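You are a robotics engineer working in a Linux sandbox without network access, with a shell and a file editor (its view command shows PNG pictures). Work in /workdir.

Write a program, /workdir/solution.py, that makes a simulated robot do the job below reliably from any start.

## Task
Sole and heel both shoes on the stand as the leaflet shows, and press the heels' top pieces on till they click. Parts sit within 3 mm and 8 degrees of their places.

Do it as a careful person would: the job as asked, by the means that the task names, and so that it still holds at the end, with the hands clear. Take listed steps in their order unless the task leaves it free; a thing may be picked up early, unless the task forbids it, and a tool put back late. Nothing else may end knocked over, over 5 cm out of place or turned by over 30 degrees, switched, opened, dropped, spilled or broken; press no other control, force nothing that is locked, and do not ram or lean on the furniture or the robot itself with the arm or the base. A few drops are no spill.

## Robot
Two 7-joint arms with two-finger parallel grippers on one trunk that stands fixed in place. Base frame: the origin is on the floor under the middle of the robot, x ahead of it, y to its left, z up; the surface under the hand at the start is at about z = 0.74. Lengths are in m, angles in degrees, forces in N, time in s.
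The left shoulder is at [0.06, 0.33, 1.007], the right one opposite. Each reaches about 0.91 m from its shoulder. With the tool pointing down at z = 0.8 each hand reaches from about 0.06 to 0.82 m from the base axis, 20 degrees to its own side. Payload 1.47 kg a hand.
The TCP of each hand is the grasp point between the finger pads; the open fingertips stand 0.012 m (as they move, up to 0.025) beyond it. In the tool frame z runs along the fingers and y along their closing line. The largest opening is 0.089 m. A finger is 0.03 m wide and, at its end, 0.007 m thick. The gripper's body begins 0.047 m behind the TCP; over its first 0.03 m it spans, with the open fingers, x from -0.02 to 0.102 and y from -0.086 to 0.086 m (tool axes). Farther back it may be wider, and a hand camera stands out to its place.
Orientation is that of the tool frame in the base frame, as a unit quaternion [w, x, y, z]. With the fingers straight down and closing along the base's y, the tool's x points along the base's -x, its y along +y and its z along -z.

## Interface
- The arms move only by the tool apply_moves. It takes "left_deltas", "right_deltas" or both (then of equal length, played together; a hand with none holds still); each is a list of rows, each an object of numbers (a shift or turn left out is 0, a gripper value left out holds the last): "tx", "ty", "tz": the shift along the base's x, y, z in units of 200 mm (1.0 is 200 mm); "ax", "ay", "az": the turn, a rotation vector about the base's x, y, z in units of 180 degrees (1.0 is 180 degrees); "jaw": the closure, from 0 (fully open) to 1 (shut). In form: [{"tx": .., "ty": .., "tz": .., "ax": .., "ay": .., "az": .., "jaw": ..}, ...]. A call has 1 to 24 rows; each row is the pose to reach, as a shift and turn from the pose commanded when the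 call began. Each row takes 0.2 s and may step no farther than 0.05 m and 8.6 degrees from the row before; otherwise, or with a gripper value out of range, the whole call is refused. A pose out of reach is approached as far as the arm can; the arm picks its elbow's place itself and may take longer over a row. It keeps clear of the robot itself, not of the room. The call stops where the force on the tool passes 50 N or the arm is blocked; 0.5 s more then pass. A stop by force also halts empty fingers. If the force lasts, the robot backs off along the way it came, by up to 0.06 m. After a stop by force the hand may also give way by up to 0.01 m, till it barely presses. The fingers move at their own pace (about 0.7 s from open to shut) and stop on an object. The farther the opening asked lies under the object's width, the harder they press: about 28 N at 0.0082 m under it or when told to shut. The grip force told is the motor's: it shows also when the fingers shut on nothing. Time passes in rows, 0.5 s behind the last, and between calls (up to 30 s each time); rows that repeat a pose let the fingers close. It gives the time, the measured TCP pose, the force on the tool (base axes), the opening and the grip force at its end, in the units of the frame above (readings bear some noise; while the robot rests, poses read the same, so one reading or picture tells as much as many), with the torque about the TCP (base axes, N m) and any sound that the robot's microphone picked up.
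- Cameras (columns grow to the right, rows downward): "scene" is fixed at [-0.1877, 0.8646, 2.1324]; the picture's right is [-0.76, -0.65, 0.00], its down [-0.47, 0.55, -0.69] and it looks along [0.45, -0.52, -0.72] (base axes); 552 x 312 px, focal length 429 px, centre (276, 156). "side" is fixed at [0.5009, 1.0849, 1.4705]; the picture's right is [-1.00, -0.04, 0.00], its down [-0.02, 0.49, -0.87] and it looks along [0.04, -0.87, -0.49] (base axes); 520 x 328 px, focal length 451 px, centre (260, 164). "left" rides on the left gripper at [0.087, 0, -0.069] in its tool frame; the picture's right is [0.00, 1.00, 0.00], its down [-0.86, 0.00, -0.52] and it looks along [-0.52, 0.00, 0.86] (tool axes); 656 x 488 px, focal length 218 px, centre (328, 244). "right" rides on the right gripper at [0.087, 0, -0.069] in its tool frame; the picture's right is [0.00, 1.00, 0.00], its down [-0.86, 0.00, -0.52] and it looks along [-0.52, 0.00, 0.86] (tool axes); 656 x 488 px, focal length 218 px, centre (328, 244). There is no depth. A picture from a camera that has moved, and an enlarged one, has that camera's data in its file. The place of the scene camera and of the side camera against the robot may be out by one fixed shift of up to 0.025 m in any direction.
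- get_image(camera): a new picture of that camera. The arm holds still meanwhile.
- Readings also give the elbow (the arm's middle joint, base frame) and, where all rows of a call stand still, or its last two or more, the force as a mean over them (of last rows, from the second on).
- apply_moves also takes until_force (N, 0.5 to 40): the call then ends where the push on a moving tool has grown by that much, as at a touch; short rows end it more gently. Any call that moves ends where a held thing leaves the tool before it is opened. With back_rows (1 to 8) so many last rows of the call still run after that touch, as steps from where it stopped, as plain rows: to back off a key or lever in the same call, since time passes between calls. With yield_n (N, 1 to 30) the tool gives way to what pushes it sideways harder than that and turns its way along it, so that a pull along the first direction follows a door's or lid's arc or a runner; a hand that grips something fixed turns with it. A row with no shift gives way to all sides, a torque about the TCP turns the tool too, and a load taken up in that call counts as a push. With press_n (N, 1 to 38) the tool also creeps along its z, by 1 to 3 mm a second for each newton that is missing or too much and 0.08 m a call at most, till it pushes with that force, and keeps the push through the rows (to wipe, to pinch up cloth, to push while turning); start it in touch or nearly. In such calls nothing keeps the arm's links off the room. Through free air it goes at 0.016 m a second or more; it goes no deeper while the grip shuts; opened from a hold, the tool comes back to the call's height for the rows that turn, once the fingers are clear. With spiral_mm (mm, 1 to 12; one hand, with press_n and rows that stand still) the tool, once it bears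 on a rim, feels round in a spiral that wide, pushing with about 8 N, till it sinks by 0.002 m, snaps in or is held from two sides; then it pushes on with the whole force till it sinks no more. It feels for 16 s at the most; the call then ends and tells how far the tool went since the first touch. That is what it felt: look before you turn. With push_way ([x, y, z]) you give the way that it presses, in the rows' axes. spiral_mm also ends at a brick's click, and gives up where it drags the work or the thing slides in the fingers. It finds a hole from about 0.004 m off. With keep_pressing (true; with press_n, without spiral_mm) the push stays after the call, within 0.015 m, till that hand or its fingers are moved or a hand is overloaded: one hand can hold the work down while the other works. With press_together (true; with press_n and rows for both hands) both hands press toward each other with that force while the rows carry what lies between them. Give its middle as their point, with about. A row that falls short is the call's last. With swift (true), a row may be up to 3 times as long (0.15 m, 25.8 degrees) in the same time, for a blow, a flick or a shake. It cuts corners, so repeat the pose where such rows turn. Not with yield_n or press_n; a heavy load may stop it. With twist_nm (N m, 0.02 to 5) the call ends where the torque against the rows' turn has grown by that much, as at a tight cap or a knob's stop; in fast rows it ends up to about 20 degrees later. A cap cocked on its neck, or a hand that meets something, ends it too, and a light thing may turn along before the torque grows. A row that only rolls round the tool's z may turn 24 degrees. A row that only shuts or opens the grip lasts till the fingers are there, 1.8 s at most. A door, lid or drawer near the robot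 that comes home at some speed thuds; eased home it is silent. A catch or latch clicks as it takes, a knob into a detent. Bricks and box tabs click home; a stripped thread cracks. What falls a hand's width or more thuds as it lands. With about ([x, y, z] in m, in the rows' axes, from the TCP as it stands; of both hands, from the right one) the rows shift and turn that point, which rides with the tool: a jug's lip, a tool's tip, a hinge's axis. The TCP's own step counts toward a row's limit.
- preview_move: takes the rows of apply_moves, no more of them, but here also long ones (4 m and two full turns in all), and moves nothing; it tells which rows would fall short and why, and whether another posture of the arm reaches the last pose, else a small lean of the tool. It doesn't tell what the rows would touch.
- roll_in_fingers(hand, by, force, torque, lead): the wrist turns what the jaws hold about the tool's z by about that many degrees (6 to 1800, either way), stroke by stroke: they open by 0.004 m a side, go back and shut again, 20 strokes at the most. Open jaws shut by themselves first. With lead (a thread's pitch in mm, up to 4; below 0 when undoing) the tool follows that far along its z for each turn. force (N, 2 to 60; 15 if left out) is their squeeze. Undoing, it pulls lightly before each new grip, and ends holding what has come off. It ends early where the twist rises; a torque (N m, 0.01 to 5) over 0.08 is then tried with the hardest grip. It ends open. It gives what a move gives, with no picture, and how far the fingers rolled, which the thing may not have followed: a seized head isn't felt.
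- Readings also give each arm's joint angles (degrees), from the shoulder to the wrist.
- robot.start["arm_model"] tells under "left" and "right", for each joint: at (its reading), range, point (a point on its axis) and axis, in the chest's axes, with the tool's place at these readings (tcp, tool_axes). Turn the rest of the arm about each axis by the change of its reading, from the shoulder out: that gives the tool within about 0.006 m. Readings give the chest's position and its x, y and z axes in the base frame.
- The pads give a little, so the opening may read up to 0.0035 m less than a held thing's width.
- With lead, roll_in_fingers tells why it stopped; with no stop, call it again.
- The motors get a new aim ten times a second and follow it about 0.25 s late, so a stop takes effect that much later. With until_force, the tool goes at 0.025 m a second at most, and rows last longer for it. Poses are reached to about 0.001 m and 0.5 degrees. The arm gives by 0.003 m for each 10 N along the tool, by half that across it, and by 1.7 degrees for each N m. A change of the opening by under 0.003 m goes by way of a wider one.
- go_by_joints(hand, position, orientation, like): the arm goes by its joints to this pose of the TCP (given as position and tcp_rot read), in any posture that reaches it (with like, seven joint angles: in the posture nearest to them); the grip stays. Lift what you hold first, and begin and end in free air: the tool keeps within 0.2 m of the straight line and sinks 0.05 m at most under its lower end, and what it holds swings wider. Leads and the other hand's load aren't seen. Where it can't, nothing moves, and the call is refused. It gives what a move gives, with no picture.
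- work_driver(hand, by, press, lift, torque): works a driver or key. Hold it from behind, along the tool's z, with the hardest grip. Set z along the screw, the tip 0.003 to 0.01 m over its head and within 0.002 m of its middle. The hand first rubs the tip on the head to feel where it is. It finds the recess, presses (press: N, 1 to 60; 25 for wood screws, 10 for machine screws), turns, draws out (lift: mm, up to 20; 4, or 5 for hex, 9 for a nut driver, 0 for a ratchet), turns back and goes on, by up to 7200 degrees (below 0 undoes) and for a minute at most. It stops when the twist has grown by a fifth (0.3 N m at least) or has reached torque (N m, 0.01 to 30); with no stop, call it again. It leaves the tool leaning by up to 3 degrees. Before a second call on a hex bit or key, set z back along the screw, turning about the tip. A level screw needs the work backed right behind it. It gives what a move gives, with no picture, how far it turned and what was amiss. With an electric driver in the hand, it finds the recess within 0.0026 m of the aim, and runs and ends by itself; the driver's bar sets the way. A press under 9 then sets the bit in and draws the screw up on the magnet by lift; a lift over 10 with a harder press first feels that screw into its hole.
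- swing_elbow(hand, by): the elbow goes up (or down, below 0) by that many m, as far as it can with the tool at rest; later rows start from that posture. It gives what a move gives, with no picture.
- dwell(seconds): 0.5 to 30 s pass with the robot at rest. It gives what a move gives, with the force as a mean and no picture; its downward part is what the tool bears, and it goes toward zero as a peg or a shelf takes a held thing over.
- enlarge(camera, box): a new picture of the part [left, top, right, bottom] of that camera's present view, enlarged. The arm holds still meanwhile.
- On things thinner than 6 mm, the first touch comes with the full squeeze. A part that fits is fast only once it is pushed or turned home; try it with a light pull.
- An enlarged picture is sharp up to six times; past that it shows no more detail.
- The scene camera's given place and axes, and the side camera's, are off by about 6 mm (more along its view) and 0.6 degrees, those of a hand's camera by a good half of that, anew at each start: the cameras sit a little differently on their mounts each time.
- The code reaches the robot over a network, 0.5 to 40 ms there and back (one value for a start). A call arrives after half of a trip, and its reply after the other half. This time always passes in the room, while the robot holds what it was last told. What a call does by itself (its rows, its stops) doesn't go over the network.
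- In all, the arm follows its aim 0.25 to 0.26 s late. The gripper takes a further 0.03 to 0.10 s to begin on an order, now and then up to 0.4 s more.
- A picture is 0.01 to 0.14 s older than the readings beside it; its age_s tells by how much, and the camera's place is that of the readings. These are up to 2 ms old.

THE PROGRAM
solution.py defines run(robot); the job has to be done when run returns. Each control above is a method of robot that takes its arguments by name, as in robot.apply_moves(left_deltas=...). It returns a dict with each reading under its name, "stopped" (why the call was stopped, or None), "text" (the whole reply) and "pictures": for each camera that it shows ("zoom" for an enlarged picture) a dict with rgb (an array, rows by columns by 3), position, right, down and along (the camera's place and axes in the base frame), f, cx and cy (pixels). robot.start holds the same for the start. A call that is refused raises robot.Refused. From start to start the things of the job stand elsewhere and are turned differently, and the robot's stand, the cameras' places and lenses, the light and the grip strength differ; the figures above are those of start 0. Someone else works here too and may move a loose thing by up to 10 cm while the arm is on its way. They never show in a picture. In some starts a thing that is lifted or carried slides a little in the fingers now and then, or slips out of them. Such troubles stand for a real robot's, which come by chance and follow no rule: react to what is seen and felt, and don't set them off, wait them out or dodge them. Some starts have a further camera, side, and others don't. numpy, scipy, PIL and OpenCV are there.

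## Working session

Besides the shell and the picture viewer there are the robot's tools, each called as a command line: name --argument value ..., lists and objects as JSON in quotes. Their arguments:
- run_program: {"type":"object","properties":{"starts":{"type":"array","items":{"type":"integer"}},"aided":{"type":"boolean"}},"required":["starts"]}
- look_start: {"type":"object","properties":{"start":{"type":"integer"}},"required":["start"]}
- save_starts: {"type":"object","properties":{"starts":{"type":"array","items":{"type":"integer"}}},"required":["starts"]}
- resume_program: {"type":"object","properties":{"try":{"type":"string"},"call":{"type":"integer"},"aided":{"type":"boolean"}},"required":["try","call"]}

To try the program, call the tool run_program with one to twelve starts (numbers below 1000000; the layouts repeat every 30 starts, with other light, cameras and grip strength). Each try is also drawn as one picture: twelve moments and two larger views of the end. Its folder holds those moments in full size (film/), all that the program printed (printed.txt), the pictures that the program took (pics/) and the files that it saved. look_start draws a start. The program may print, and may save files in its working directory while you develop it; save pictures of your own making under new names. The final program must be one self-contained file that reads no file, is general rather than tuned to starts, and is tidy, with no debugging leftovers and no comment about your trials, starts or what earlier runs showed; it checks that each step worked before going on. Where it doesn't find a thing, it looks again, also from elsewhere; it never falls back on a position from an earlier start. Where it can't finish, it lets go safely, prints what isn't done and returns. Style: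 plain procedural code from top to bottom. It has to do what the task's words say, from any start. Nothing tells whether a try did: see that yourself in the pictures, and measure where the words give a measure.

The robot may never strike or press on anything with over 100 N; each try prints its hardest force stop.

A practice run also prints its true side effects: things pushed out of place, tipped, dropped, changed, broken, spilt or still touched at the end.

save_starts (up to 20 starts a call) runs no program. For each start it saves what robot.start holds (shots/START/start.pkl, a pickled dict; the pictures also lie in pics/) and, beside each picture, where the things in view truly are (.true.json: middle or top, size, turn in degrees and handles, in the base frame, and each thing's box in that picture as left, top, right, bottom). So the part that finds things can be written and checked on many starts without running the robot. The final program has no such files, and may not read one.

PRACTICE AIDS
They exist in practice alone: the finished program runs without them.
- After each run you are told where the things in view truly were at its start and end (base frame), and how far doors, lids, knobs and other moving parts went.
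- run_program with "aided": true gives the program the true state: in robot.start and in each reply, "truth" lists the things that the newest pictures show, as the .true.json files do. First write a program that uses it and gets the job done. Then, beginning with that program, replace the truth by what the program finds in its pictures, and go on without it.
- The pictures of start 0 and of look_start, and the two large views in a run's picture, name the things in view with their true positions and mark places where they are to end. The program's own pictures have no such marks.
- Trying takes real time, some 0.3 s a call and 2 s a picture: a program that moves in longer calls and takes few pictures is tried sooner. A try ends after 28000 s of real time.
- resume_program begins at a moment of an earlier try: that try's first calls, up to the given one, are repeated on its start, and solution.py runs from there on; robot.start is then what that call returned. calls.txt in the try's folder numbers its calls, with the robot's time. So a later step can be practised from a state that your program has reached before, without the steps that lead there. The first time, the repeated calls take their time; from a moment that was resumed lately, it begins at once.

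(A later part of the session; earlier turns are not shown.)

```bash
cd /workdir; wc -l src/*.py; cat src/a_vision.py
```

```text
  388 src/a_vision.py
  528 src/b_robot.py
   35 src/x_test.py
   69 src/z_dev.py
 1020 total
"""Sole and heel two shoes: shank, cork filler, outsole, four heel lifts and a top piece on each.

Each hand works on the shoe and the tray of its own side. Things are found by fitting their
outlines to the hand camera's pictures. Poses are 4 x 4 matrices; lengths are in m, angles in
degrees. A thing's frame lies in its top face, with x toward the toe and z up.
"""
import cv2
import numpy as np
from scipy.interpolate import CubicSpline
from scipy.spatial import cKDTree
from scipy.spatial.transform import Rotation

MM = 0.001
HANDS = ("left", "right")
STEPS = ("shank", "cork filler", "outsole", "cream lift", "brown lift", "orange lift", "red lift",
         "top piece")

# The right shoe in mm, from the middle between its heel pins; the left one is its mirror image.
SOLE = [(-36.8, 0.0), (-34.6, -11.4), (-25.2, -23.1), (-13.0, -28.9), (1.0, -30.9), (21.0, -29.5),
        (43.0, -26.4), (63.0, -24.7), (81.0, -27.8), (98.9, -34.1), (117.0, -40.7), (135.0, -44.3),
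        (151.0, -42.6), (169.3, -36.7), (187.9, -26.6), (200.7, -15.9), (205.9, -7.9), (207.0, -1.2),
        (204.3, 6.3), (195.5, 15.9), (179.6, 26.9), (161.2, 35.9), (143.0, 41.6), (125.0, 43.7),
        (106.9, 41.7), (84.9, 37.7), (60.9, 33.9), (35.0, 32.2), (9.0, 31.6), (-11.0, 29.2),
        (-25.2, 23.1), (-34.3, 12.0)]
PINS = [(-12.0, 0.0), (12.0, 0.0)]
PEGS = [(45.0, 4.0), (99.0, 4.0)]
HOLE_RADIUS = 3.1
PIN_HEIGHT = 0.050
PEG_HEIGHT = 0.007
RECESS_DEPTH = 0.006
SHOE_HEIGHT = 0.131
TABLE_Z = 0.74

FULL_OPENING = 0.089
EASY_STRETCH = 0.62
# How far the fingertips reach below a part's top face.
GRIP_DEPTHS = {"shank": 0.0055, "cork filler": 0.007, "outsole": 0.0075}
# Places to look from: x, and the distance from the shoe toward the hand's own side.
SHOE_LOOKOUTS = ((0.56, 0.15), (0.58, 0.03), (0.52, 0.09))
TRAY_LOOKOUTS = ((0.60, 0.27), (0.66, 0.22), (0.56, 0.12), (0.68, 0.10))
# Views of the shoe that calibrate a camera: the tool's x and height over the shoe, its yaw and lean.
CALIBRATION_VIEWS = ((-0.04, 0.19, 0, 20), (0.0, 0.11, 50, 15), (-0.02, 0.10, 0, 3), (0.0, 0.11, -50, 15),
                     (0.05, 0.09, 0, 15), (0.125, 0.07, 0, 20))

# Colours of the top faces as log(red / green), log(blue / green), and their usual brightness.
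COLOURS = {"shoe": (0.45, -0.58, 0.0), "shank": (-0.27, 0.36, -0.3), "cork filler": (0.32, -0.66, 0.1),
           "outsole": (0.10, -0.03, -0.7), "cream lift": (0.09, -0.28, 0.5),
           "brown lift": (0.38, -0.20, -0.6), "orange lift": (0.58, -0.85, 0.1),
           "red lift": (0.90, -0.08, -0.4), "top piece": (0.03, -0.02, -0.8)}


# ---------------------------------------------------------------- poses

def pose(position=(0, 0, 0), yaw=0.0, pitch=0.0, roll=0.0):
    matrix = np.eye(4)
    matrix[:3, :3] = Rotation.from_euler("ZYX", [yaw, pitch, roll], degrees=True).as_matrix()
    matrix[:3, 3] = position
    return matrix


def nudged(matrix, change):
    """The pose shifted by change[:3] and turned by change[3:] (radians), both in its own axes."""
    step = np.eye(4)
    step[:3, :3] = Rotation.from_rotvec(change[3:]).as_matrix()
    step[:3, 3] = change[:3]
    return matrix @ step


def difference(first, second):
    """The change that nudged() needs to get from the first pose to the second."""
    step = np.linalg.inv(first) @ second
    return np.r_[step[:3, 3], Rotation.from_matrix(step[:3, :3]).as_rotvec()]


def shifted(matrix, x=0.0, y=0.0, z=0.0):
    return pose((x, y, z)) @ matrix


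def carry(matrix, points):
    return points @ matrix[:3, :3].T + matrix[:3, 3]


def yaw_of(matrix):
    return np.degrees(np.arctan2(matrix[1, 0], matrix[0, 0]))


def slope_of(matrix):
    return np.degrees(np.arccos(np.clip(matrix[2, 2], -1, 1)))


# ---------------------------------------------------------------- shapes

def arc(x, y, radius, start, end):
    angles = np.radians(np.linspace(start, end, 60))
    return np.c_[x + radius * np.cos(angles), y + radius * np.sin(angles)]


def walk(polygon, step):
    """Evenly spaced points round an anticlockwise polygon, with outward normals; corners left out."""
    ring = np.vstack([polygon, polygon[:1]])
    length = np.r_[0, np.cumsum(np.linalg.norm(np.diff(ring, axis=0), axis=1))]
    places = np.linspace(0, length[-1], int(length[-1] / step), endpoint=False)
    before, points, after = (np.c_[tuple(np.interp((places + d) % length[-1], length, c) for c in ring.T)]
                             for d in (-0.8, 0, 0.8))
    chord = after - before
    span = np.linalg.norm(chord, axis=1)
    smooth = span > 1.58
    return points[smooth], (np.c_[chord[:, 1], -chord[:, 0]] / span[:, None])[smooth]


def sole_outline(inset=0.0, rear=-np.inf):
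    """The sole's outline, drawn in by inset and cut off square at x = rear."""
    knots = np.array(SOLE + SOLE[:1])
    length = np.r_[0, np.cumsum(np.linalg.norm(np.diff(knots, axis=0), axis=1))]
    rim = CubicSpline(length, knots, bc_type="periodic")(np.arange(0, length[-1], 0.2))
    points, normals = walk(rim, 0.2)
    points = points - inset * normals
    return points[(cKDTree(rim).query(points)[0] > inset - 0.02) & (points[:, 0] >= rear)]


def heel_outline(layer):
    radius, rear = 30.0 - 1.25 * layer, -35.4 + 1.75 * layer
    return np.vstack([[(27.0, -radius), (27.0, radius)], arc(rear + radius, 0, radius, 90, 270)])


def shank_outline():
    return np.vstack([arc(104.5, 5, 6.5, 0, 90), arc(39.5, 5, 6.5, 90, 180),
                      arc(39.5, 3, 6.5, 180, 270), arc(104.5, 3, 6.5, 270, 360)])


def make_shape(name, hand, outline, openings, grip, top, thickness):
    """A flat thing. Its frame lies at the grip (x, y, yaw), which is seated at the height top (all mm)."""
    mirror = -1 if hand == "left" else 1
    seat = pose(np.array([grip[0], mirror * grip[1], top]) * MM, mirror * grip[2])

    def local(points, origin=grip[:2]):
        return np.c_[(points - origin) * (1, mirror), np.zeros(len(points))] @ seat[:3, :3]

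    def within(polygon, points):
        ring = polygon.astype(np.float32)
        return np.array([cv2.pointPolygonTest(ring, (float(x), float(y)), True) for x, y in points])

    step = 3.0 if np.ptp(outline[:, 0]) > 100 else 1.5
    loops = [walk(outline, step)]
    for opening in openings:
        points, normals = walk(opening, min(step, np.ptp(opening[:, 0]) / 4))
        loops.append((points, -normals))
    grid = np.mgrid[-40:210:step * 2, -45:45:step * 1.5].reshape(2, -1).T
    grid = grid[within(outline, grid) > 2.5]
    for opening in openings:
        grid = grid[within(opening, grid) < -2.5]
    rim = local(loops[0][0]) * MM
    return {"name": name, "rim": rim, "thickness": thickness * MM,
            "points": local(np.vstack([loop[0] for loop in loops])) * MM,
            "normals": local(np.vstack([loop[1] for loop in loops]), 0),
            "face": local(grid) * MM, "seat": seat}


def make_shapes(hand):
    def holes(centres):
        return [arc(x, y, HOLE_RADIUS, 0, 354) for x, y in centres]

    table = [("shoe", sole_outline(), [sole_outline(14.65, 30.2)], (0, 0, 0), 0, 6),
             ("shank", shank_outline(), holes(PEGS), (72, 4, 0), 0, 6),
             ("cork filler", sole_outline(15.85, 114.2), [], (134, -0.7, -12), 0, 6),
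             ("outsole", sole_outline(), holes(PINS + PEGS), (52, 3.6, 4), 8, 8),
             ("top piece", heel_outline(4), [], (2, 0, 0), 54, 9)]
    table += [(name, heel_outline(layer), holes(PINS), (2, 0, 0), 17 + 9 * layer, 9)
              for layer, name in enumerate(STEPS[3:7])]
    return {row[0]: make_shape(row[0], hand, *row[1:]) for row in table}


# ---------------------------------------------------------------- pictures

def fingertip_reach(opening):
    """How far the fingertips stand beyond the TCP; they swing forward as they close."""
    return np.sqrt(0.055 ** 2 - (opening / 2 - 0.009) ** 2) - 0.030


def camera_of(picture):
    camera = np.eye(4)
    axes = np.column_stack([picture["right"], picture["down"], picture["along"]])
    camera[:3, :3] = Rotation.from_matrix(axes).as_matrix()
    camera[:3, 3] = picture["position"]
    return camera


def make_view(picture, camera_on_tool, opening):
    camera = camera_of(picture)
    return {"image": cv2.GaussianBlur(np.asarray(picture["rgb"], np.float32), (0, 0), 0.8),
            "camera": camera, "f": picture["f"], "centre": np.array([picture["cx"], picture["cy"]]) - 0.5,
            "tool": camera @ np.linalg.inv(camera_on_tool), "opening": opening}


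def project(view, mount, points):
    """Pixels and depths of points, for a camera that sits off its given place by mount."""
    seen = carry(np.linalg.inv(nudged(view["camera"], mount)), points)
    depth = np.maximum(seen[..., 2], 1e-3)
    return view["centre"] + view["f"] * seen[..., :2] / depth[..., None], depth


def in_sight(view, mount, points):
    """Which points are in the picture and not hidden by the hand's own fingers or body."""
    pixels, _ = project(view, mount, points)
    clear = ((pixels > 4) & (pixels < np.array(view["image"].shape[1::-1]) - 5)).all(-1)
    to_tool = np.linalg.inv(view["tool"])
    eye = (to_tool @ nudged(view["camera"], mount))[:3, 3]
    rays = carry(to_tool, points) - eye + 1e-12
    half, tip = view["opening"] / 2, fingertip_reach(view["opening"])
    boxes = [((-0.04, -0.09, -0.10), (0.04, 0.09, -0.050))]
    for side in (1, -1):
        boxes += [((-0.016, side * (half - MM), tip - 0.045), (0.016, side * (half + 0.011), tip + MM)),
                  ((-0.016, side * (half - MM), -0.06), (0.016, side * (half + 0.035), tip - 0.035))]
    for corner, opposite in boxes:
        first, second = (corner - eye) / rays, (opposite - eye) / rays
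        enter, leave = np.minimum(first, second).max(-1), np.maximum(first, second).min(-1)
        clear &= (enter > leave) | (enter > 1) | (leave < 0)
    return clear


def sample(image, pixels):
    pixels = np.atleast_3d(pixels.T).T.astype(np.float32)
    return cv2.remap(image, pixels[..., 0], pixels[..., 1], cv2.INTER_LINEAR, borderMode=cv2.BORDER_REPLICATE)


def tint(rgb):
    """log(red / green), log(blue / green) and log(brightness)."""
    logs = np.log(rgb + 8.0)
    return np.stack([logs[..., 0] - logs[..., 1], logs[..., 2] - logs[..., 1],
                     np.log(rgb.mean(-1) + 8.0) - np.log(110.0)], -1)


def face_tints(view, mount, shape, placed):
    """The points of the top face that are in sight, and their tints."""
    points = shape["face"][in_sight(view, mount, carry(placed, shape["face"]))]
    if len(points) < 5:
        return None, None
    return points, tint(sample(view["image"], project(view, mount, carry(placed, points))[0])).reshape(-1, 3)


def colour_misfit(tints, name):
    """About 1 at the limit of what light and camera can make of this thing's colour."""
    return np.linalg.norm((tints - COLOURS[name]) / (0.22, 0.28, 0.9), axis=-1)


# ---------------------------------------------------------------- fitting outlines

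def find_edges(view, mount, shape, placed, reach):
    """Looks across the outline, as far as reach, for the edge of the thing's top face.

    Gives the outline's points that are in sight, the edge's pixel and normal at each of them,
    the metres per pixel there, and a weight that is 0 where no edge was seen.
    """
    face, tints = face_tints(view, mount, shape, placed)
    shown = in_sight(view, mount, carry(placed, shape["points"]))
    if face is None or shown.sum() < 10:
        return None
    points, normals = shape["points"][shown], shape["normals"][shown]
    pixels, depth = project(view, mount, carry(placed, points))
    ahead, outward = (project(view, mount, carry(placed, points + 1e-4 * way))[0] - pixels
                      for way in (np.cross((0, 0, 1), normals), normals))
    ahead /= np.linalg.norm(ahead, axis=1)[:, None] + 1e-12
    across = np.c_[ahead[:, 1], -ahead[:, 0]]
    across *= np.sign((across * outward).sum(1))[:, None]
    scale = depth / view["f"]
    span = np.maximum(reach / scale, 2.0)
    step = max(0.5, np.median(span) / 25)
    inset = int(np.ceil(max(2.5, 1.5 * view["f"] / 218, 2 * step) / step))
    count = int(np.median(span) * 1.2 / step) + inset + 2
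    offsets = np.arange(-count, count + 1) * step
    lines = pixels[:, None] + offsets[None, :, None] * across[:, None]
    image = view["image"] if step < 1 else cv2.GaussianBlur(view["image"], (0, 0), 0.7 * step)
    profile = sum(sample(image, lines + d * ahead[:, None]) for d in (-1.5, 0, 1.5)) / 3
    change = np.linalg.norm(np.gradient(profile, axis=1), axis=2)
    behind, beyond = np.roll(profile, inset, axis=1), np.roll(profile, -inset, axis=1)
    contrast = np.linalg.norm(np.log((behind + 15) / (beyond + 15)), axis=2)
    usual = np.median(tints, axis=0)
    unlike = tint(behind) - usual
    # Shadows cross the face, so the brightness may also be that of the face nearby.
    nearby = tints[cKDTree(face).query(points)[1], 2:] - usual[2]
    unlike[..., 2] -= np.clip(unlike[..., 2], np.minimum(nearby, 0), np.maximum(nearby, 0))
    alike = np.exp(-0.5 * ((unlike / (0.14, 0.18, 0.35)) ** 2).sum(2))
    steepest = cv2.dilate(change, np.ones((1, 2 * inset + 1)))
    merit = np.minimum(contrast / 0.3, 1) * (change / (steepest + 1e-6)) ** 2 * alike
    merit *= (change >= np.roll(change, 1, axis=1)) & (change > np.roll(change, -1, axis=1))
    merit[:, :inset] = merit[:, -inset:] = 0
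    merit *= np.abs(offsets) < 1.2 * span[:, None]
    best = (merit * np.exp(-(offsets / span[:, None]) ** 2)).argmax(1).clip(1, 2 * count - 1)
    rows = np.arange(len(best))
    low, peak, high = (change[rows, best + d] for d in (-1, 0, 1))
    fine = np.clip(0.5 * (high - low) / np.maximum(2 * peak - low - high, 1e-6), -0.5, 0.5)
    weight = np.where(merit[rows, best] > 0.15, merit[rows, best], 0)
    # A side wall seen as a thin strip blurs into the edge.
    foot = project(view, mount, carry(placed, points - (0, 0, shape["thickness"])))[0]
    wall = ((foot - pixels) * across).sum(1).clip(0)
    strip = np.where(wall < 2 * inset * step, wall, 0)
    weight *= np.where(wall > strip, 0.5, 1 / (1 + (strip * scale / (0.3 * MM)) ** 2))
    return points, pixels + (offsets[best] + fine * step - 0.3 * strip)[:, None] * across, across, scale, weight


def misses(view, mount, placed, edges):
    points, found, across, scale, _ = edges
    return ((project(view, mount, carry(placed, points))[0] - found) * across).sum(1) * scale


def fit(views, mount, shape, placed, reaches, leeway=(20, 20, 20, 10, 10, 30), calibrate=False):
    """Moves the pose, and with calibrate the camera's mount too, till the outline meets the edges.

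    leeway is how far the first pose may be off (mm, degrees). Gives the pose, the mount and, for
    each view, the share of the outline in sight that lies on an edge.
    """
    first = placed
    units = np.tile(np.repeat([MM, np.radians(1)], 3), 2)
    sigma = np.r_[leeway, 4, 4, 4, 0.5, 0.5, 0.5] * units
    free = 12 if calibrate else 6
    for reach in reaches:
        seen = [(view, find_edges(view, mount, shape, placed, reach * MM)) for view in views]
        seen = [(view, edges) for view, edges in seen if edges is not None]
        if not seen:
            break
        weight = np.concatenate([edges[4] for _, edges in seen])
        noise = max(0.15, reach / 4) * MM

        def errors(change):
            return np.concatenate([misses(view, mount + change[6:], nudged(placed, change[:6]), edges)
                                   for view, edges in seen])

        start = errors(np.zeros(12))
        slopes = np.column_stack([(errors(1e-5 * unit) - start) / 1e-5 for unit in np.eye(12)[:free]])
        drift, change = np.r_[difference(first, placed), mount][:free], np.zeros(12)
        for _ in range(6):
            trust = weight / (1 + ((start + slopes @ change[:free]) / noise) ** 2) / (2 * noise) ** 2
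            change[:free] = -np.linalg.solve((slopes.T * trust) @ slopes + np.diag(sigma[:free] ** -2),
                                             (slopes.T * trust) @ start + drift / sigma[:free] ** 2)
        placed, mount = nudged(placed, change[:6]), mount + change[6:]
    return placed, mount, [agreement(view, mount, shape, placed) for view in views]


def agreement(view, mount, shape, placed):
    edges = find_edges(view, mount, shape, placed, MM)
    if edges is None or len(edges[0]) < 0.35 * len(shape["points"]):
        return 0.0
    near = np.abs(misses(view, mount, placed, edges)) < np.maximum(0.4 * MM, 0.7 * edges[3])
    return float(np.mean(near & (edges[4] > 0)))


def candidates(view, mount, shape, height, centre, radius):
    """The likeliest level poses of the thing at this height, from its colour and outline."""
    cell = max(1.5 * MM, radius / 170)
    extent = np.abs(shape["rim"]).max() * 1.1
    ticks = np.arange(-radius - extent, radius + extent, cell)
    ground = np.dstack(np.meshgrid(centre[0] + ticks, centre[1] + ticks) + (np.full((len(ticks),) * 2, height),))
    clear = in_sight(view, mount, ground)
    pixels, depth = project(view, mount, ground)
    blur = max(0.4 * cell * view["f"] / np.median(depth[clear]), 0.3) if clear.any() else 1
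    plan = sample(cv2.GaussianBlur(view["image"], (0, 0), blur), pixels)
    match = np.exp(-colour_misfit(tint(plan), shape["name"]) ** 4).astype(np.float32) * clear
    logs = cv2.GaussianBlur(np.log(plan + 15), (0, 0), 0.8)
    along_y, along_x = np.gradient(logs, axis=(0, 1))
    edge = [np.linalg.norm(along_x * np.cos(a) + along_y * np.sin(a), axis=2) for a in np.arange(12) * np.pi / 12]
    strongest = np.max(edge, axis=0)
    edge = np.array([cv2.dilate(np.minimum(e / 0.15, 1) * (e / (strongest + 1e-6)) ** 6 * clear, np.ones((2, 2)))
                     for e in edge])
    probe = 13 if shape["name"] == "shoe" else 5
    allowed = (cv2.blur(match, (probe, probe)) > 0.4) & (np.abs(ticks) < radius) & (np.abs(ticks) < radius)[:, None]
    rows, columns = np.nonzero(allowed[::2, ::2])
    if not len(rows):
        return []
    spots = (rows * len(ticks) + columns) * 2
    every = max(1, len(shape["rim"]) // 60)
    rim, normals = shape["rim"][::every], shape["normals"][:len(shape["rim"]):every]
    face = shape["face"][::max(1, len(shape["face"]) // 30)]
    yaws = np.arange(-180, 180, 3 if extent > 0.1 else 6)
    scores = []
    for yaw in yaws:
        turn = pose(yaw=yaw)
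        ways = carry(turn, normals)
        layer = np.round(np.arctan2(ways[:, 1], ways[:, 0]) / np.pi * 12).astype(int) % 12
        on_rim, on_face = (np.round(carry(turn, p)[:, :2] / cell).astype(int) @ (1, len(ticks)) for p in (rim, face))
        scores.append(edge.ravel()[spots[:, None] + on_rim + layer * match.size].mean(1)
                      * match.ravel()[spots[:, None] + on_face].mean(1))
    scores, places, found = np.array(scores), ground.reshape(-1, 3)[spots], []
    while len(found) < 4 and scores.max() > 0.2:
        turn, spot = np.unravel_index(scores.argmax(), scores.shape)
        found.append((pose(places[spot], yaws[turn]), scores.max()))
        similar = np.abs((yaws - yaws[turn] + 180) % 360 - 180) < 30
        scores[np.ix_(similar, np.linalg.norm(places - places[spot], axis=1) < 0.015)] = 0
    return found
```

```bash
cd /workdir; cat src/b_robot.py | head -420
```

```text
# ---------------------------------------------------------------- moving

def command(arm, control, **arguments):
    reply = getattr(arm["robot"], control)(**arguments)
    arm["reading"].update(reply)
    arm["clicked"] |= "snap" in str(reply.get("heard")) or "click" in str(reply.get("heard"))
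    return reply


def play(arm, rows, **options):
    return command(arm, "apply_moves", **{arm["hand"] + "_deltas": rows}, **options)


def read(arm, name):
    return arm["reading"][arm["hand"] + "_" + name]


def tool_of(arm):
    w, x, y, z = read(arm, "tcp_rot")
    tool = pose(read(arm, "position"))
    tool[:3, :3] = Rotation.from_quat([x, y, z, w]).as_matrix()
    return tool


def pointing(position, yaw=0.0, lean=0.0):
    """The tool pointing down with its camera ahead; lean swings the fingertips forward."""
    return pose(position, yaw, -lean, 180)


def stretch(arm, tool):
    """The distance from the shoulder to the wrist at this pose of the tool."""
    wrist = tool[:3, 3] - 0.247 * tool[:3, 2] - arm["shoulder"]
    along = wrist @ tool[:3, 2]
    return np.hypot(along, np.sqrt(wrist @ wrist - along ** 2) - 0.076)


def within_reach(arm, tool):
    while stretch(arm, tool) > EASY_STRETCH:
        way = arm["shoulder"][:2] - tool[:2, 3]
        tool = shifted(tool, *(0.004 * way / np.linalg.norm(way)))
    return tool


def jaw_for(opening):
    return float(np.clip(1 - opening / FULL_OPENING, 0, 1))


def row_for(shift, turn=(0, 0, 0)):
    return dict(zip(("tx", "ty", "tz", "ax", "ay", "az"), np.r_[np.divide(shift, 0.2), np.divide(turn, 180)].tolist()))


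def move(arm, goal, opening=None, speed=0.15, rest=1, force=None):
    """One straight move, then rest rows of standing still; with force it ends at a touch.

    Rows count from the commanded pose, which arm["aim"] follows. Gives why it was stopped, or None.
    """
    start = arm["aim"]
    shift = goal[:3, 3] - start[:3, 3]
    turn = Rotation.from_matrix(goal[:3, :3] @ start[:3, :3].T).as_rotvec(degrees=True)
    if np.linalg.norm(turn) > 110 or np.linalg.norm(shift) > 0.6:
        middle = nudged(start, difference(start, goal) / 2)
        return move(arm, middle, opening, speed, 0) or move(arm, goal, opening, speed, rest)
    count = int(min(max(np.linalg.norm(shift) / (0.2 * speed), np.linalg.norm(turn) / 5.5) + 2, 21))
    shares = np.arange(1, count + 1) / count
    shares = np.r_[shares if force else shares ** 2 * (3 - 2 * shares), np.ones(rest)]
    rows = [row_for(share * shift, share * turn) for share in shares]
    if opening is not None:
        rows[0]["jaw"] = jaw_for(opening)
    stopped = play(arm, rows, **({"until_force": force} if force else {}))["stopped"]
    if stopped:
        left = np.clip((goal - tool_of(arm))[:3, 3] @ shift / (shift @ shift + 1e-12), 0, 1)
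        goal = nudged(goal, left * difference(goal, start))
    error = difference(goal, tool_of(arm))
    strayed = np.linalg.norm(error[:3]) > 0.004 or np.linalg.norm(error[3:]) > np.radians(2)
    arm["aim"] = nudged(goal, error * (1 if strayed or (stopped and not force) else 0.3))
    return stopped


def rise(arm, height, opening=None):
    return move(arm, shifted(arm["aim"], z=height), opening, speed=0.05)


def settle(arm, goal, tolerance):
    """Comes down on the goal anew till the tool is this near it along x, y and z (mm)."""
    for attempt in range(5):
        if attempt:
            move(arm, shifted(goal, z=0.004), speed=0.05, rest=0)
        stopped = move(arm, goal, speed=0.012, force=5)
        error = (tool_of(arm) - goal)[:3, 3] / MM
        note("  settle", error, bool(stopped), read(arm, "contact_force"))
        if (np.abs(error) < tolerance).all() or (stopped and attempt > 1):
            break
    return np.linalg.norm(error) < 3


def set_fingers(arm, opening):
    play(arm, [{"jaw": jaw_for(opening)}] * 2)


def travel(arm, goal, opening=None):
    """Goes to the goal by way of a height at which the hand and its load clear the heel pins.

    Fingers close on leaving and open on arriving, so that the hand is at its narrowest on the way.
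    """
    start = arm["aim"]
    widening = 0 if opening is None else opening - read(arm, "grip_width")
    if np.abs(difference(start, goal)).max() < 0.005 and abs(widening) < 0.003:
        return None
    height = arm["shoe"][2, 3] + PIN_HEIGHT + 0.055
    stops = [goal]
    if np.linalg.norm(goal[:2, 3] - start[:2, 3]) > 0.04:
        stops = [within_reach(arm, shifted(end, z=height - end[2, 3])) for end in (start, goal)
                 if end[2, 3] < height - 0.005] + stops
    for stop in stops:
        stopped = move(arm, stop, opening if stop is stops[-1 if widening > 0 else 0] else None,
                       rest=3 if stop is goal else 0)
        if stopped:
            return stopped
    return None


def turn_camera_ahead(arm):
    """Rolls the hand so that its camera is on the far side, where the wrist joint has most room."""
    sense = np.sign(arm["robot"].start["arm_model"][arm["hand"]]["axis"][6][2])
    turn = min(-yaw_of(tool_of(arm)) + np.array([-360, 0, 360]),
               key=lambda angle: abs(read(arm, "joint angles")[6] + sense * angle))
    count = int(abs(turn) / 18) + 1
    play(arm, [row_for((0, 0, 0), (0, 0, turn * (i + 1) / count)) for i in range(count)])
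    arm["aim"] = tool_of(arm)


def tuck_elbow(arm):
    """Brings the elbow back over the shoulder if it has swung out toward the wall."""
    if arm["side"] * (read(arm, "elbow")[1] - arm["shoulder"][1]) > 0.03:
        try:
            command(arm, "swing_elbow", hand=arm["hand"], by=0.3)
        except arm["robot"].Refused:
            pass


def stand_off(arm, spot=TRAY_LOOKOUTS[0]):
    """Goes to look over the table from one of the lookouts."""
    position = (spot[0], arm["shoe"][1, 3] + spot[1] * arm["side"], arm["shoe"][2, 3] + 0.18)
    travel(arm, within_reach(arm, pointing(position, lean=20)), FULL_OPENING)
    tuck_elbow(arm)


def fingertips_on(arm, spot, opening=0.0):
    """The tool's pose with its fingertips on a spot, leaning no more than its reach asks."""
    for lean in range(0, 36, 5):
        offset = np.array([0.015 if lean else 0, 0, -fingertip_reach(opening), 0, 0, 0])
        tool = nudged(spot @ pointing((0, 0, 0), lean=lean), offset)
        if stretch(arm, shifted(tool, z=0.05)) < EASY_STRETCH:
            break
    return tool


def touch(arm, tool, opening=0.0):
    """Lowers the fingertips gently till they meet something within a few mm of this pose."""
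    return (not travel(arm, shifted(tool, z=0.035), opening) and not move(arm, shifted(tool, z=0.007), speed=0.05)
            and bool(move(arm, shifted(tool, z=-0.007), speed=0.005, force=3)))


# ---------------------------------------------------------------- looking

def look(arm, points=None, margin=0.0):
    """A picture from the hand's camera, enlarged round the given points if there are any."""
    hand, whole = arm["hand"], arm["robot"].start["pictures"][arm["hand"]]
    if points is None:
        picture = command(arm, "get_image", camera=hand)["pictures"][hand]
    else:
        size = np.array(whole["rgb"].shape[1::-1])
        view = {"camera": tool_of(arm) @ arm["camera"], "f": whole["f"], "centre": (whole["cx"], whole["cy"])}
        pixels, depth = project(view, arm["mount"], points)
        border = (margin * whole["f"] / depth)[:, None]
        low, high = (pixels - border).min(0).clip(0, size), (pixels + border).max(0).clip(0, size)
        half = size * np.clip(((high - low) / size).max(), 0.2, 0.95) / 2
        middle = np.clip((low + high) / 2, half, size - half)
        box = np.round(np.r_[middle - half, middle + half]).astype(int).tolist()
        picture = command(arm, "enlarge", camera=hand, box=box)["pictures"]["zoom"]
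    return make_view(picture, arm["camera"], read(arm, "grip_width"))


def look_at(arm, shape, placed, margin):
    return look(arm, carry(placed, shape["rim"]), margin)


def is_coloured_as(arm, view, shape, placed):
    _, tints = face_tints(view, arm["mount"], shape, placed)
    return tints is not None and colour_misfit(np.median(tints, axis=0), shape["name"]) < 1.1


def search(arm, shape, heights, centre, radius):
    """The pose of the thing as a new picture shows it, or None. Doubtful finds get a closer look."""
    view, doubtful = look(arm), []
    for height in heights:
        found = []
        for guess, score in candidates(view, arm["mount"], shape, height, centre, radius):
            placed, _, (share,) = fit([view], arm["mount"], shape, guess, (6, 4, 3, 2, 1, 1),
                                      leeway=(20, 20, 6, 2, 2, 20))
            if is_coloured_as(arm, view, shape, placed):
                (found if share > 0.6 else doubtful).append((share + score, placed))
        if found:
            return max(found, key=lambda item: item[0])[1]
    for merit, guess in sorted(doubtful, key=lambda item: -item[0])[:2]:
        note("doubtful", merit, guess)
        placed = measure(arm, shape, guess, 0.02) if merit > 0.6 else None
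        if placed is not None:
            return placed
    return None


def best_fit(arm, view, shape, starts, leeway):
    """The best of the fits from these starts, with a near and a far reach; earlier ones are favoured."""
    best = (starts[0], 0.0)
    for start in starts:
        for reaches in ((2, 2, 1.5, 1, 1, 0.7), (5, 4, 3, 2, 1.5, 1, 0.7)):
            placed, _, (share,) = fit([view], arm["mount"], shape, start, reaches, leeway)
            if share > best[1] + 0.02:
                best = (placed, share)
            if best[1] > 0.93:
                return best
    return best


def measure(arm, shape, guess, margin):
    """The exact pose of a part that lies near the guess, or None if the picture doesn't bear it out."""
    view = look_at(arm, shape, guess, margin)
    level = pose(guess[:3, 3], yaw_of(guess))
    placed, share = best_fit(arm, view, shape, [level], (20, 20, 10, 0.05, 0.05, 30))
    if share < 0.9:
        starts = [guess] + [level @ pose(pitch=a, roll=b) for a, b in ((15, 0), (-15, 0), (0, 15), (0, -15))]
        tilted, tilted_share = best_fit(arm, view, shape, starts, (20, 20, 20, 15, 15, 30))
        if tilted_share > share + 0.1:
            placed, share = tilted, tilted_share
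    note("measure", placed, share)
    return placed if share > 0.6 and is_coloured_as(arm, view, shape, placed) else None


def find_shoe(arm):
    """Finds this hand's shoe, and the camera's true place on the hand from several views of it."""
    shoe = arm["shapes"]["shoe"]
    for spot in SHOE_LOOKOUTS:
        stand_off(arm, spot)
        placed = search(arm, shoe, arm["shoe"][2, 3] + np.array([0, 0.02, -0.02]), arm["shoe"][:2, 3], 0.25)
        if placed is None:
            continue
        placed, views = pose(placed[:3, 3], yaw_of(placed)), []
        for x, height, yaw, lean in CALIBRATION_VIEWS:
            move(arm, within_reach(arm, placed @ pointing((x, 0, height), yaw, lean)), rest=3)
            views.append(look_at(arm, shoe, placed, 0.015))
            tuck_elbow(arm)
        placed, mount, shares = fit(views, arm["mount"], shoe, placed, (8, 8, 5, 3, 2, 1),
                                    (20, 20, 20, 0.03, 0.03, 30), calibrate=True)
        note("first", placed, np.round(mount[:3] / MM, 2), np.round(np.degrees(mount[3:]), 2), np.round(shares, 2))
        # Pictures leave the height least sure, so it is felt on the floor of the recess.
        tool = fingertips_on(arm, placed @ pose((0.13, 0, -RECESS_DEPTH)))
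        if sorted(shares)[1] > 0.55 and touch(arm, tool):
            placed = shifted(placed, z=(tool_of(arm) - tool)[2, 3])
            arm["shoe"], arm["mount"], shares = fit(views, mount, shoe, placed, (2, 1, 1, 0.7),
                                                    (20, 20, 0.01, 0.03, 0.03, 30), calibrate=True)
            note("shoe", arm["shoe"], np.round(arm["mount"][:3] / MM, 2), np.round(np.degrees(arm["mount"][3:]), 2), np.round(shares, 2))
            return True
    return False


def find_part(arm, shape, near=None):
    """Looks for a part: round where it last was, then over the table from several places."""
    heights = arm["shoe"][2, 3] - SHOE_HEIGHT + shape["thickness"] + np.array([0.012, 0.0, 0.024])
    if near is not None:
        placed = search(arm, shape, heights, near[:2, 3], 0.13)
        if placed is not None:
            return placed
    for spot in TRAY_LOOKOUTS:
        stand_off(arm, spot)
        placed = search(arm, shape, heights, arm["shoe"][:2, 3] + (0.03, 0.25 * arm["side"]), 0.35)
        if placed is not None:
            return placed
    return None


# ---------------------------------------------------------------- picking

def width_of(shape):
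    return np.ptp(shape["rim"][np.abs(shape["rim"][:, 0]) < 0.015, 1])


def grip_on(shape, lean):
    """The tool's pose in the part's frame."""
    slant = np.sin(np.radians(lean))
    tips = pointing((0.025 * slant, 0, 0.015 * abs(slant) - GRIP_DEPTHS.get(shape["name"], 0.009)), lean=lean)
    return nudged(tips, np.array([0, 0, -fingertip_reach(width_of(shape)), 0, 0, 0]))


def lowest_fingertip(tool, opening):
    reach = fingertip_reach(opening)
    return carry(tool, np.array([(x, y * opening, reach) for x in (-0.015, 0.015) for y in (-0.5, 0.5)]))[:, 2].min()


def choose_lean(arm, shape, placed):
    """Far parts are taken with the hand leaning back, for reach and to keep off the leaflet."""
    seat = arm["shoe"] @ shape["seat"]
    least = np.interp(np.linalg.norm(placed[:2, 3] - arm["shoulder"][:2]), (0.52, 0.62), (0, 18))
    leans = np.arange(20 if shape["name"] == "cork filler" else least * np.cos(np.radians(yaw_of(placed))), 39, 2.0)
    needs = [max(stretch(arm, shifted(place @ grip_on(shape, lean), z=0.04)) for place in (placed, seat))
             for lean in leans]
    return leans[np.argmin(np.maximum(needs, EASY_STRETCH))]


def upright(arm, shape, placed):
    """The shank is the same from both ends: take the end that points the shoe's way."""
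    if shape["name"] == "shank" and placed[:3, 0] @ arm["shoe"][:3, 0] < 0:
        return placed @ pose(yaw=180)
    return placed


def pick(arm, shape, placed):
    """Takes up the part that was seen at this pose. Gives its pose in the tool's frame, or None."""
    placed = upright(arm, shape, pose(placed[:3, 3], yaw_of(placed)))
    grip, width = grip_on(shape, choose_lean(arm, shape, placed)), width_of(shape)
    if travel(arm, within_reach(arm, shifted(placed @ grip, z=0.08)), width + 0.012):
        return None
    placed = measure(arm, shape, placed, 0.015)
    if placed is None or slope_of(placed) > 10 or stretch(arm, placed @ grip) > 0.65 or placed[1, 3] < arm["shoe"][1, 3] - 0.385:
        note("AWKWARD")
        return None
    if move(arm, shifted(placed @ grip, z=0.03), rest=3):
        return None
    placed = measure(arm, shape, placed, 0.008)
    if placed is None or move(arm, shifted(placed @ grip, z=0.012), speed=0.05):
        return None
    arrived = settle(arm, placed @ grip, (2, 2, 0.8 if shape["name"] in STEPS[:2] else 1.2))
    if arrived:
        play(arm, [{"jaw": jaw_for(opening)} for opening in (width - 0.002, 0, 0)])
    held = np.linalg.inv(tool_of(arm)) @ placed
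    note("grip", width, read(arm, "grip_width"), read(arm, "finger_force"), read(arm, "contact_force"), read(arm, "joint angles"))
    if not arrived or abs(read(arm, "grip_width") - width) > 0.0015:
        set_fingers(arm, width + 0.012)
        held = None
    rise(arm, 0.03)
    return held


def is_holding(arm):
    return read(arm, "grip_width") > 0.004 and read(arm, "finger_force") > 5


def see_in_hand(arm, shape, held):
    """Measures how the part sits in the fingers. Gives None if it isn't seen there."""
    tool = tool_of(arm)
    view = look_at(arm, shape, tool @ held, 0.015)
    starts = [tool @ pose((x, 0, z), pitch=pitch) @ held
              for x, z in ((0, 0), (-0.008, 0), (0.008, 0), (0, 0.006)) for pitch in (0, -12, 12)]
    placed, share = best_fit(arm, view, shape, starts[:1], (8, 5, 4, 3, 3, 8))
    if share < 0.8:
        placed, share = best_fit(arm, view, shape, [placed] + starts, (10, 5, 8, 5, 10, 8))
    change = difference(tool @ held, placed)
    note("in hand", np.round(change[:3] / MM, 2), np.round(np.degrees(change[3:]), 2), share, read(arm, "grip_width"), placed)
    return np.linalg.inv(tool) @ placed if share > 0.6 else None


def put_back(arm, shape, tool):
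    """Sets the held part down gently where the tool took it up."""
    travel(arm, shifted(tool, z=0.05))
    move(arm, tool, speed=0.02, force=5)
    set_fingers(arm, read(arm, "grip_width") + 0.012)
    rise(arm, 0.06)


# ---------------------------------------------------------------- placing

def entry_heights(shape):
    """How far over its seat the part's underside meets the pins, the pegs or the welt."""
    underside = shape["seat"][2, 3] - shape["thickness"]
    tips = {"shank": [PEG_HEIGHT], "cork filler": [0.0], "outsole": [PIN_HEIGHT, PEG_HEIGHT]}
    return [tip - underside for tip in tips.get(shape["name"], [PIN_HEIGHT])]


def lower(arm, shape, goal):
    """Lowers the held part over its pins or into its recess. Tells whether it went in."""
    last = max(arm["shoe"][2, 3] + 0.0005 - lowest_fingertip(goal, width_of(shape)), -0.001)
    for entry in entry_heights(shape):
        if move(arm, shifted(goal, z=max(entry, last) + 0.004), speed=0.02, force=6):
            note("  early stop", (tool_of(arm) - goal)[:3, 3] / MM, read(arm, "contact_force"))
            return False
        if shape["name"] == "cork filler":
            return settle(arm, shifted(goal, z=last), (0.9, 0.45, 0.8)) and is_holding(arm)
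        stopped = move(arm, shifted(goal, z=max(entry - 0.007, last)), speed=0.006, force=6)
        note("  enter", bool(stopped), (tool_of(arm) - goal)[:3, 3] / MM, read(arm, "contact_force"), read(arm, "moment"))
        if not is_holding(arm) or (stopped and (tool_of(arm) - goal)[2, 3] > max(entry - 0.0035, last + 0.0025)):
            return False
    if (arm["aim"] - goal)[2, 3] > last + 0.0015:
        stopped = move(arm, shifted(goal, z=last), speed=0.015, force=10)
        note("  set", bool(stopped), (tool_of(arm) - goal)[:3, 3] / MM, read(arm, "contact_force"))
    return True


def place(arm, shape, held):
    """Carries the held part to the shoe and lets it go there. Tells whether it did."""
    seat = arm["shoe"] @ shape["seat"]
    for _ in range(5):
        stopped = travel(arm, shifted(seat @ np.linalg.inv(held), z=entry_heights(shape)[0] + 0.015))
        note("travel", stopped, read(arm, "joint angles"))
        seen = see_in_hand(arm, shape, held) if is_holding(arm) else None
        if seen is None or slope_of(seat @ np.linalg.inv(seen)) < 140:
            return False
        moved, held = np.abs(difference(held, seen) / np.repeat([0.004, 0.07], 3)).max() > 1, seen
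        if not moved and not stopped and lower(arm, shape, seat @ np.linalg.inv(held)):
            set_fingers(arm, width_of(shape) + 0.012)
            rise(arm, 0.02)
            return True
    return False


def inspect(arm, shape):
    """The pose of the part on the shoe, or None if it isn't seen there."""
    seat = arm["shoe"] @ shape["seat"]
    travel(arm, shifted(fingertips_on(arm, seat), z=max(0.04, PIN_HEIGHT + 0.015 - shape["seat"][2, 3])))
```

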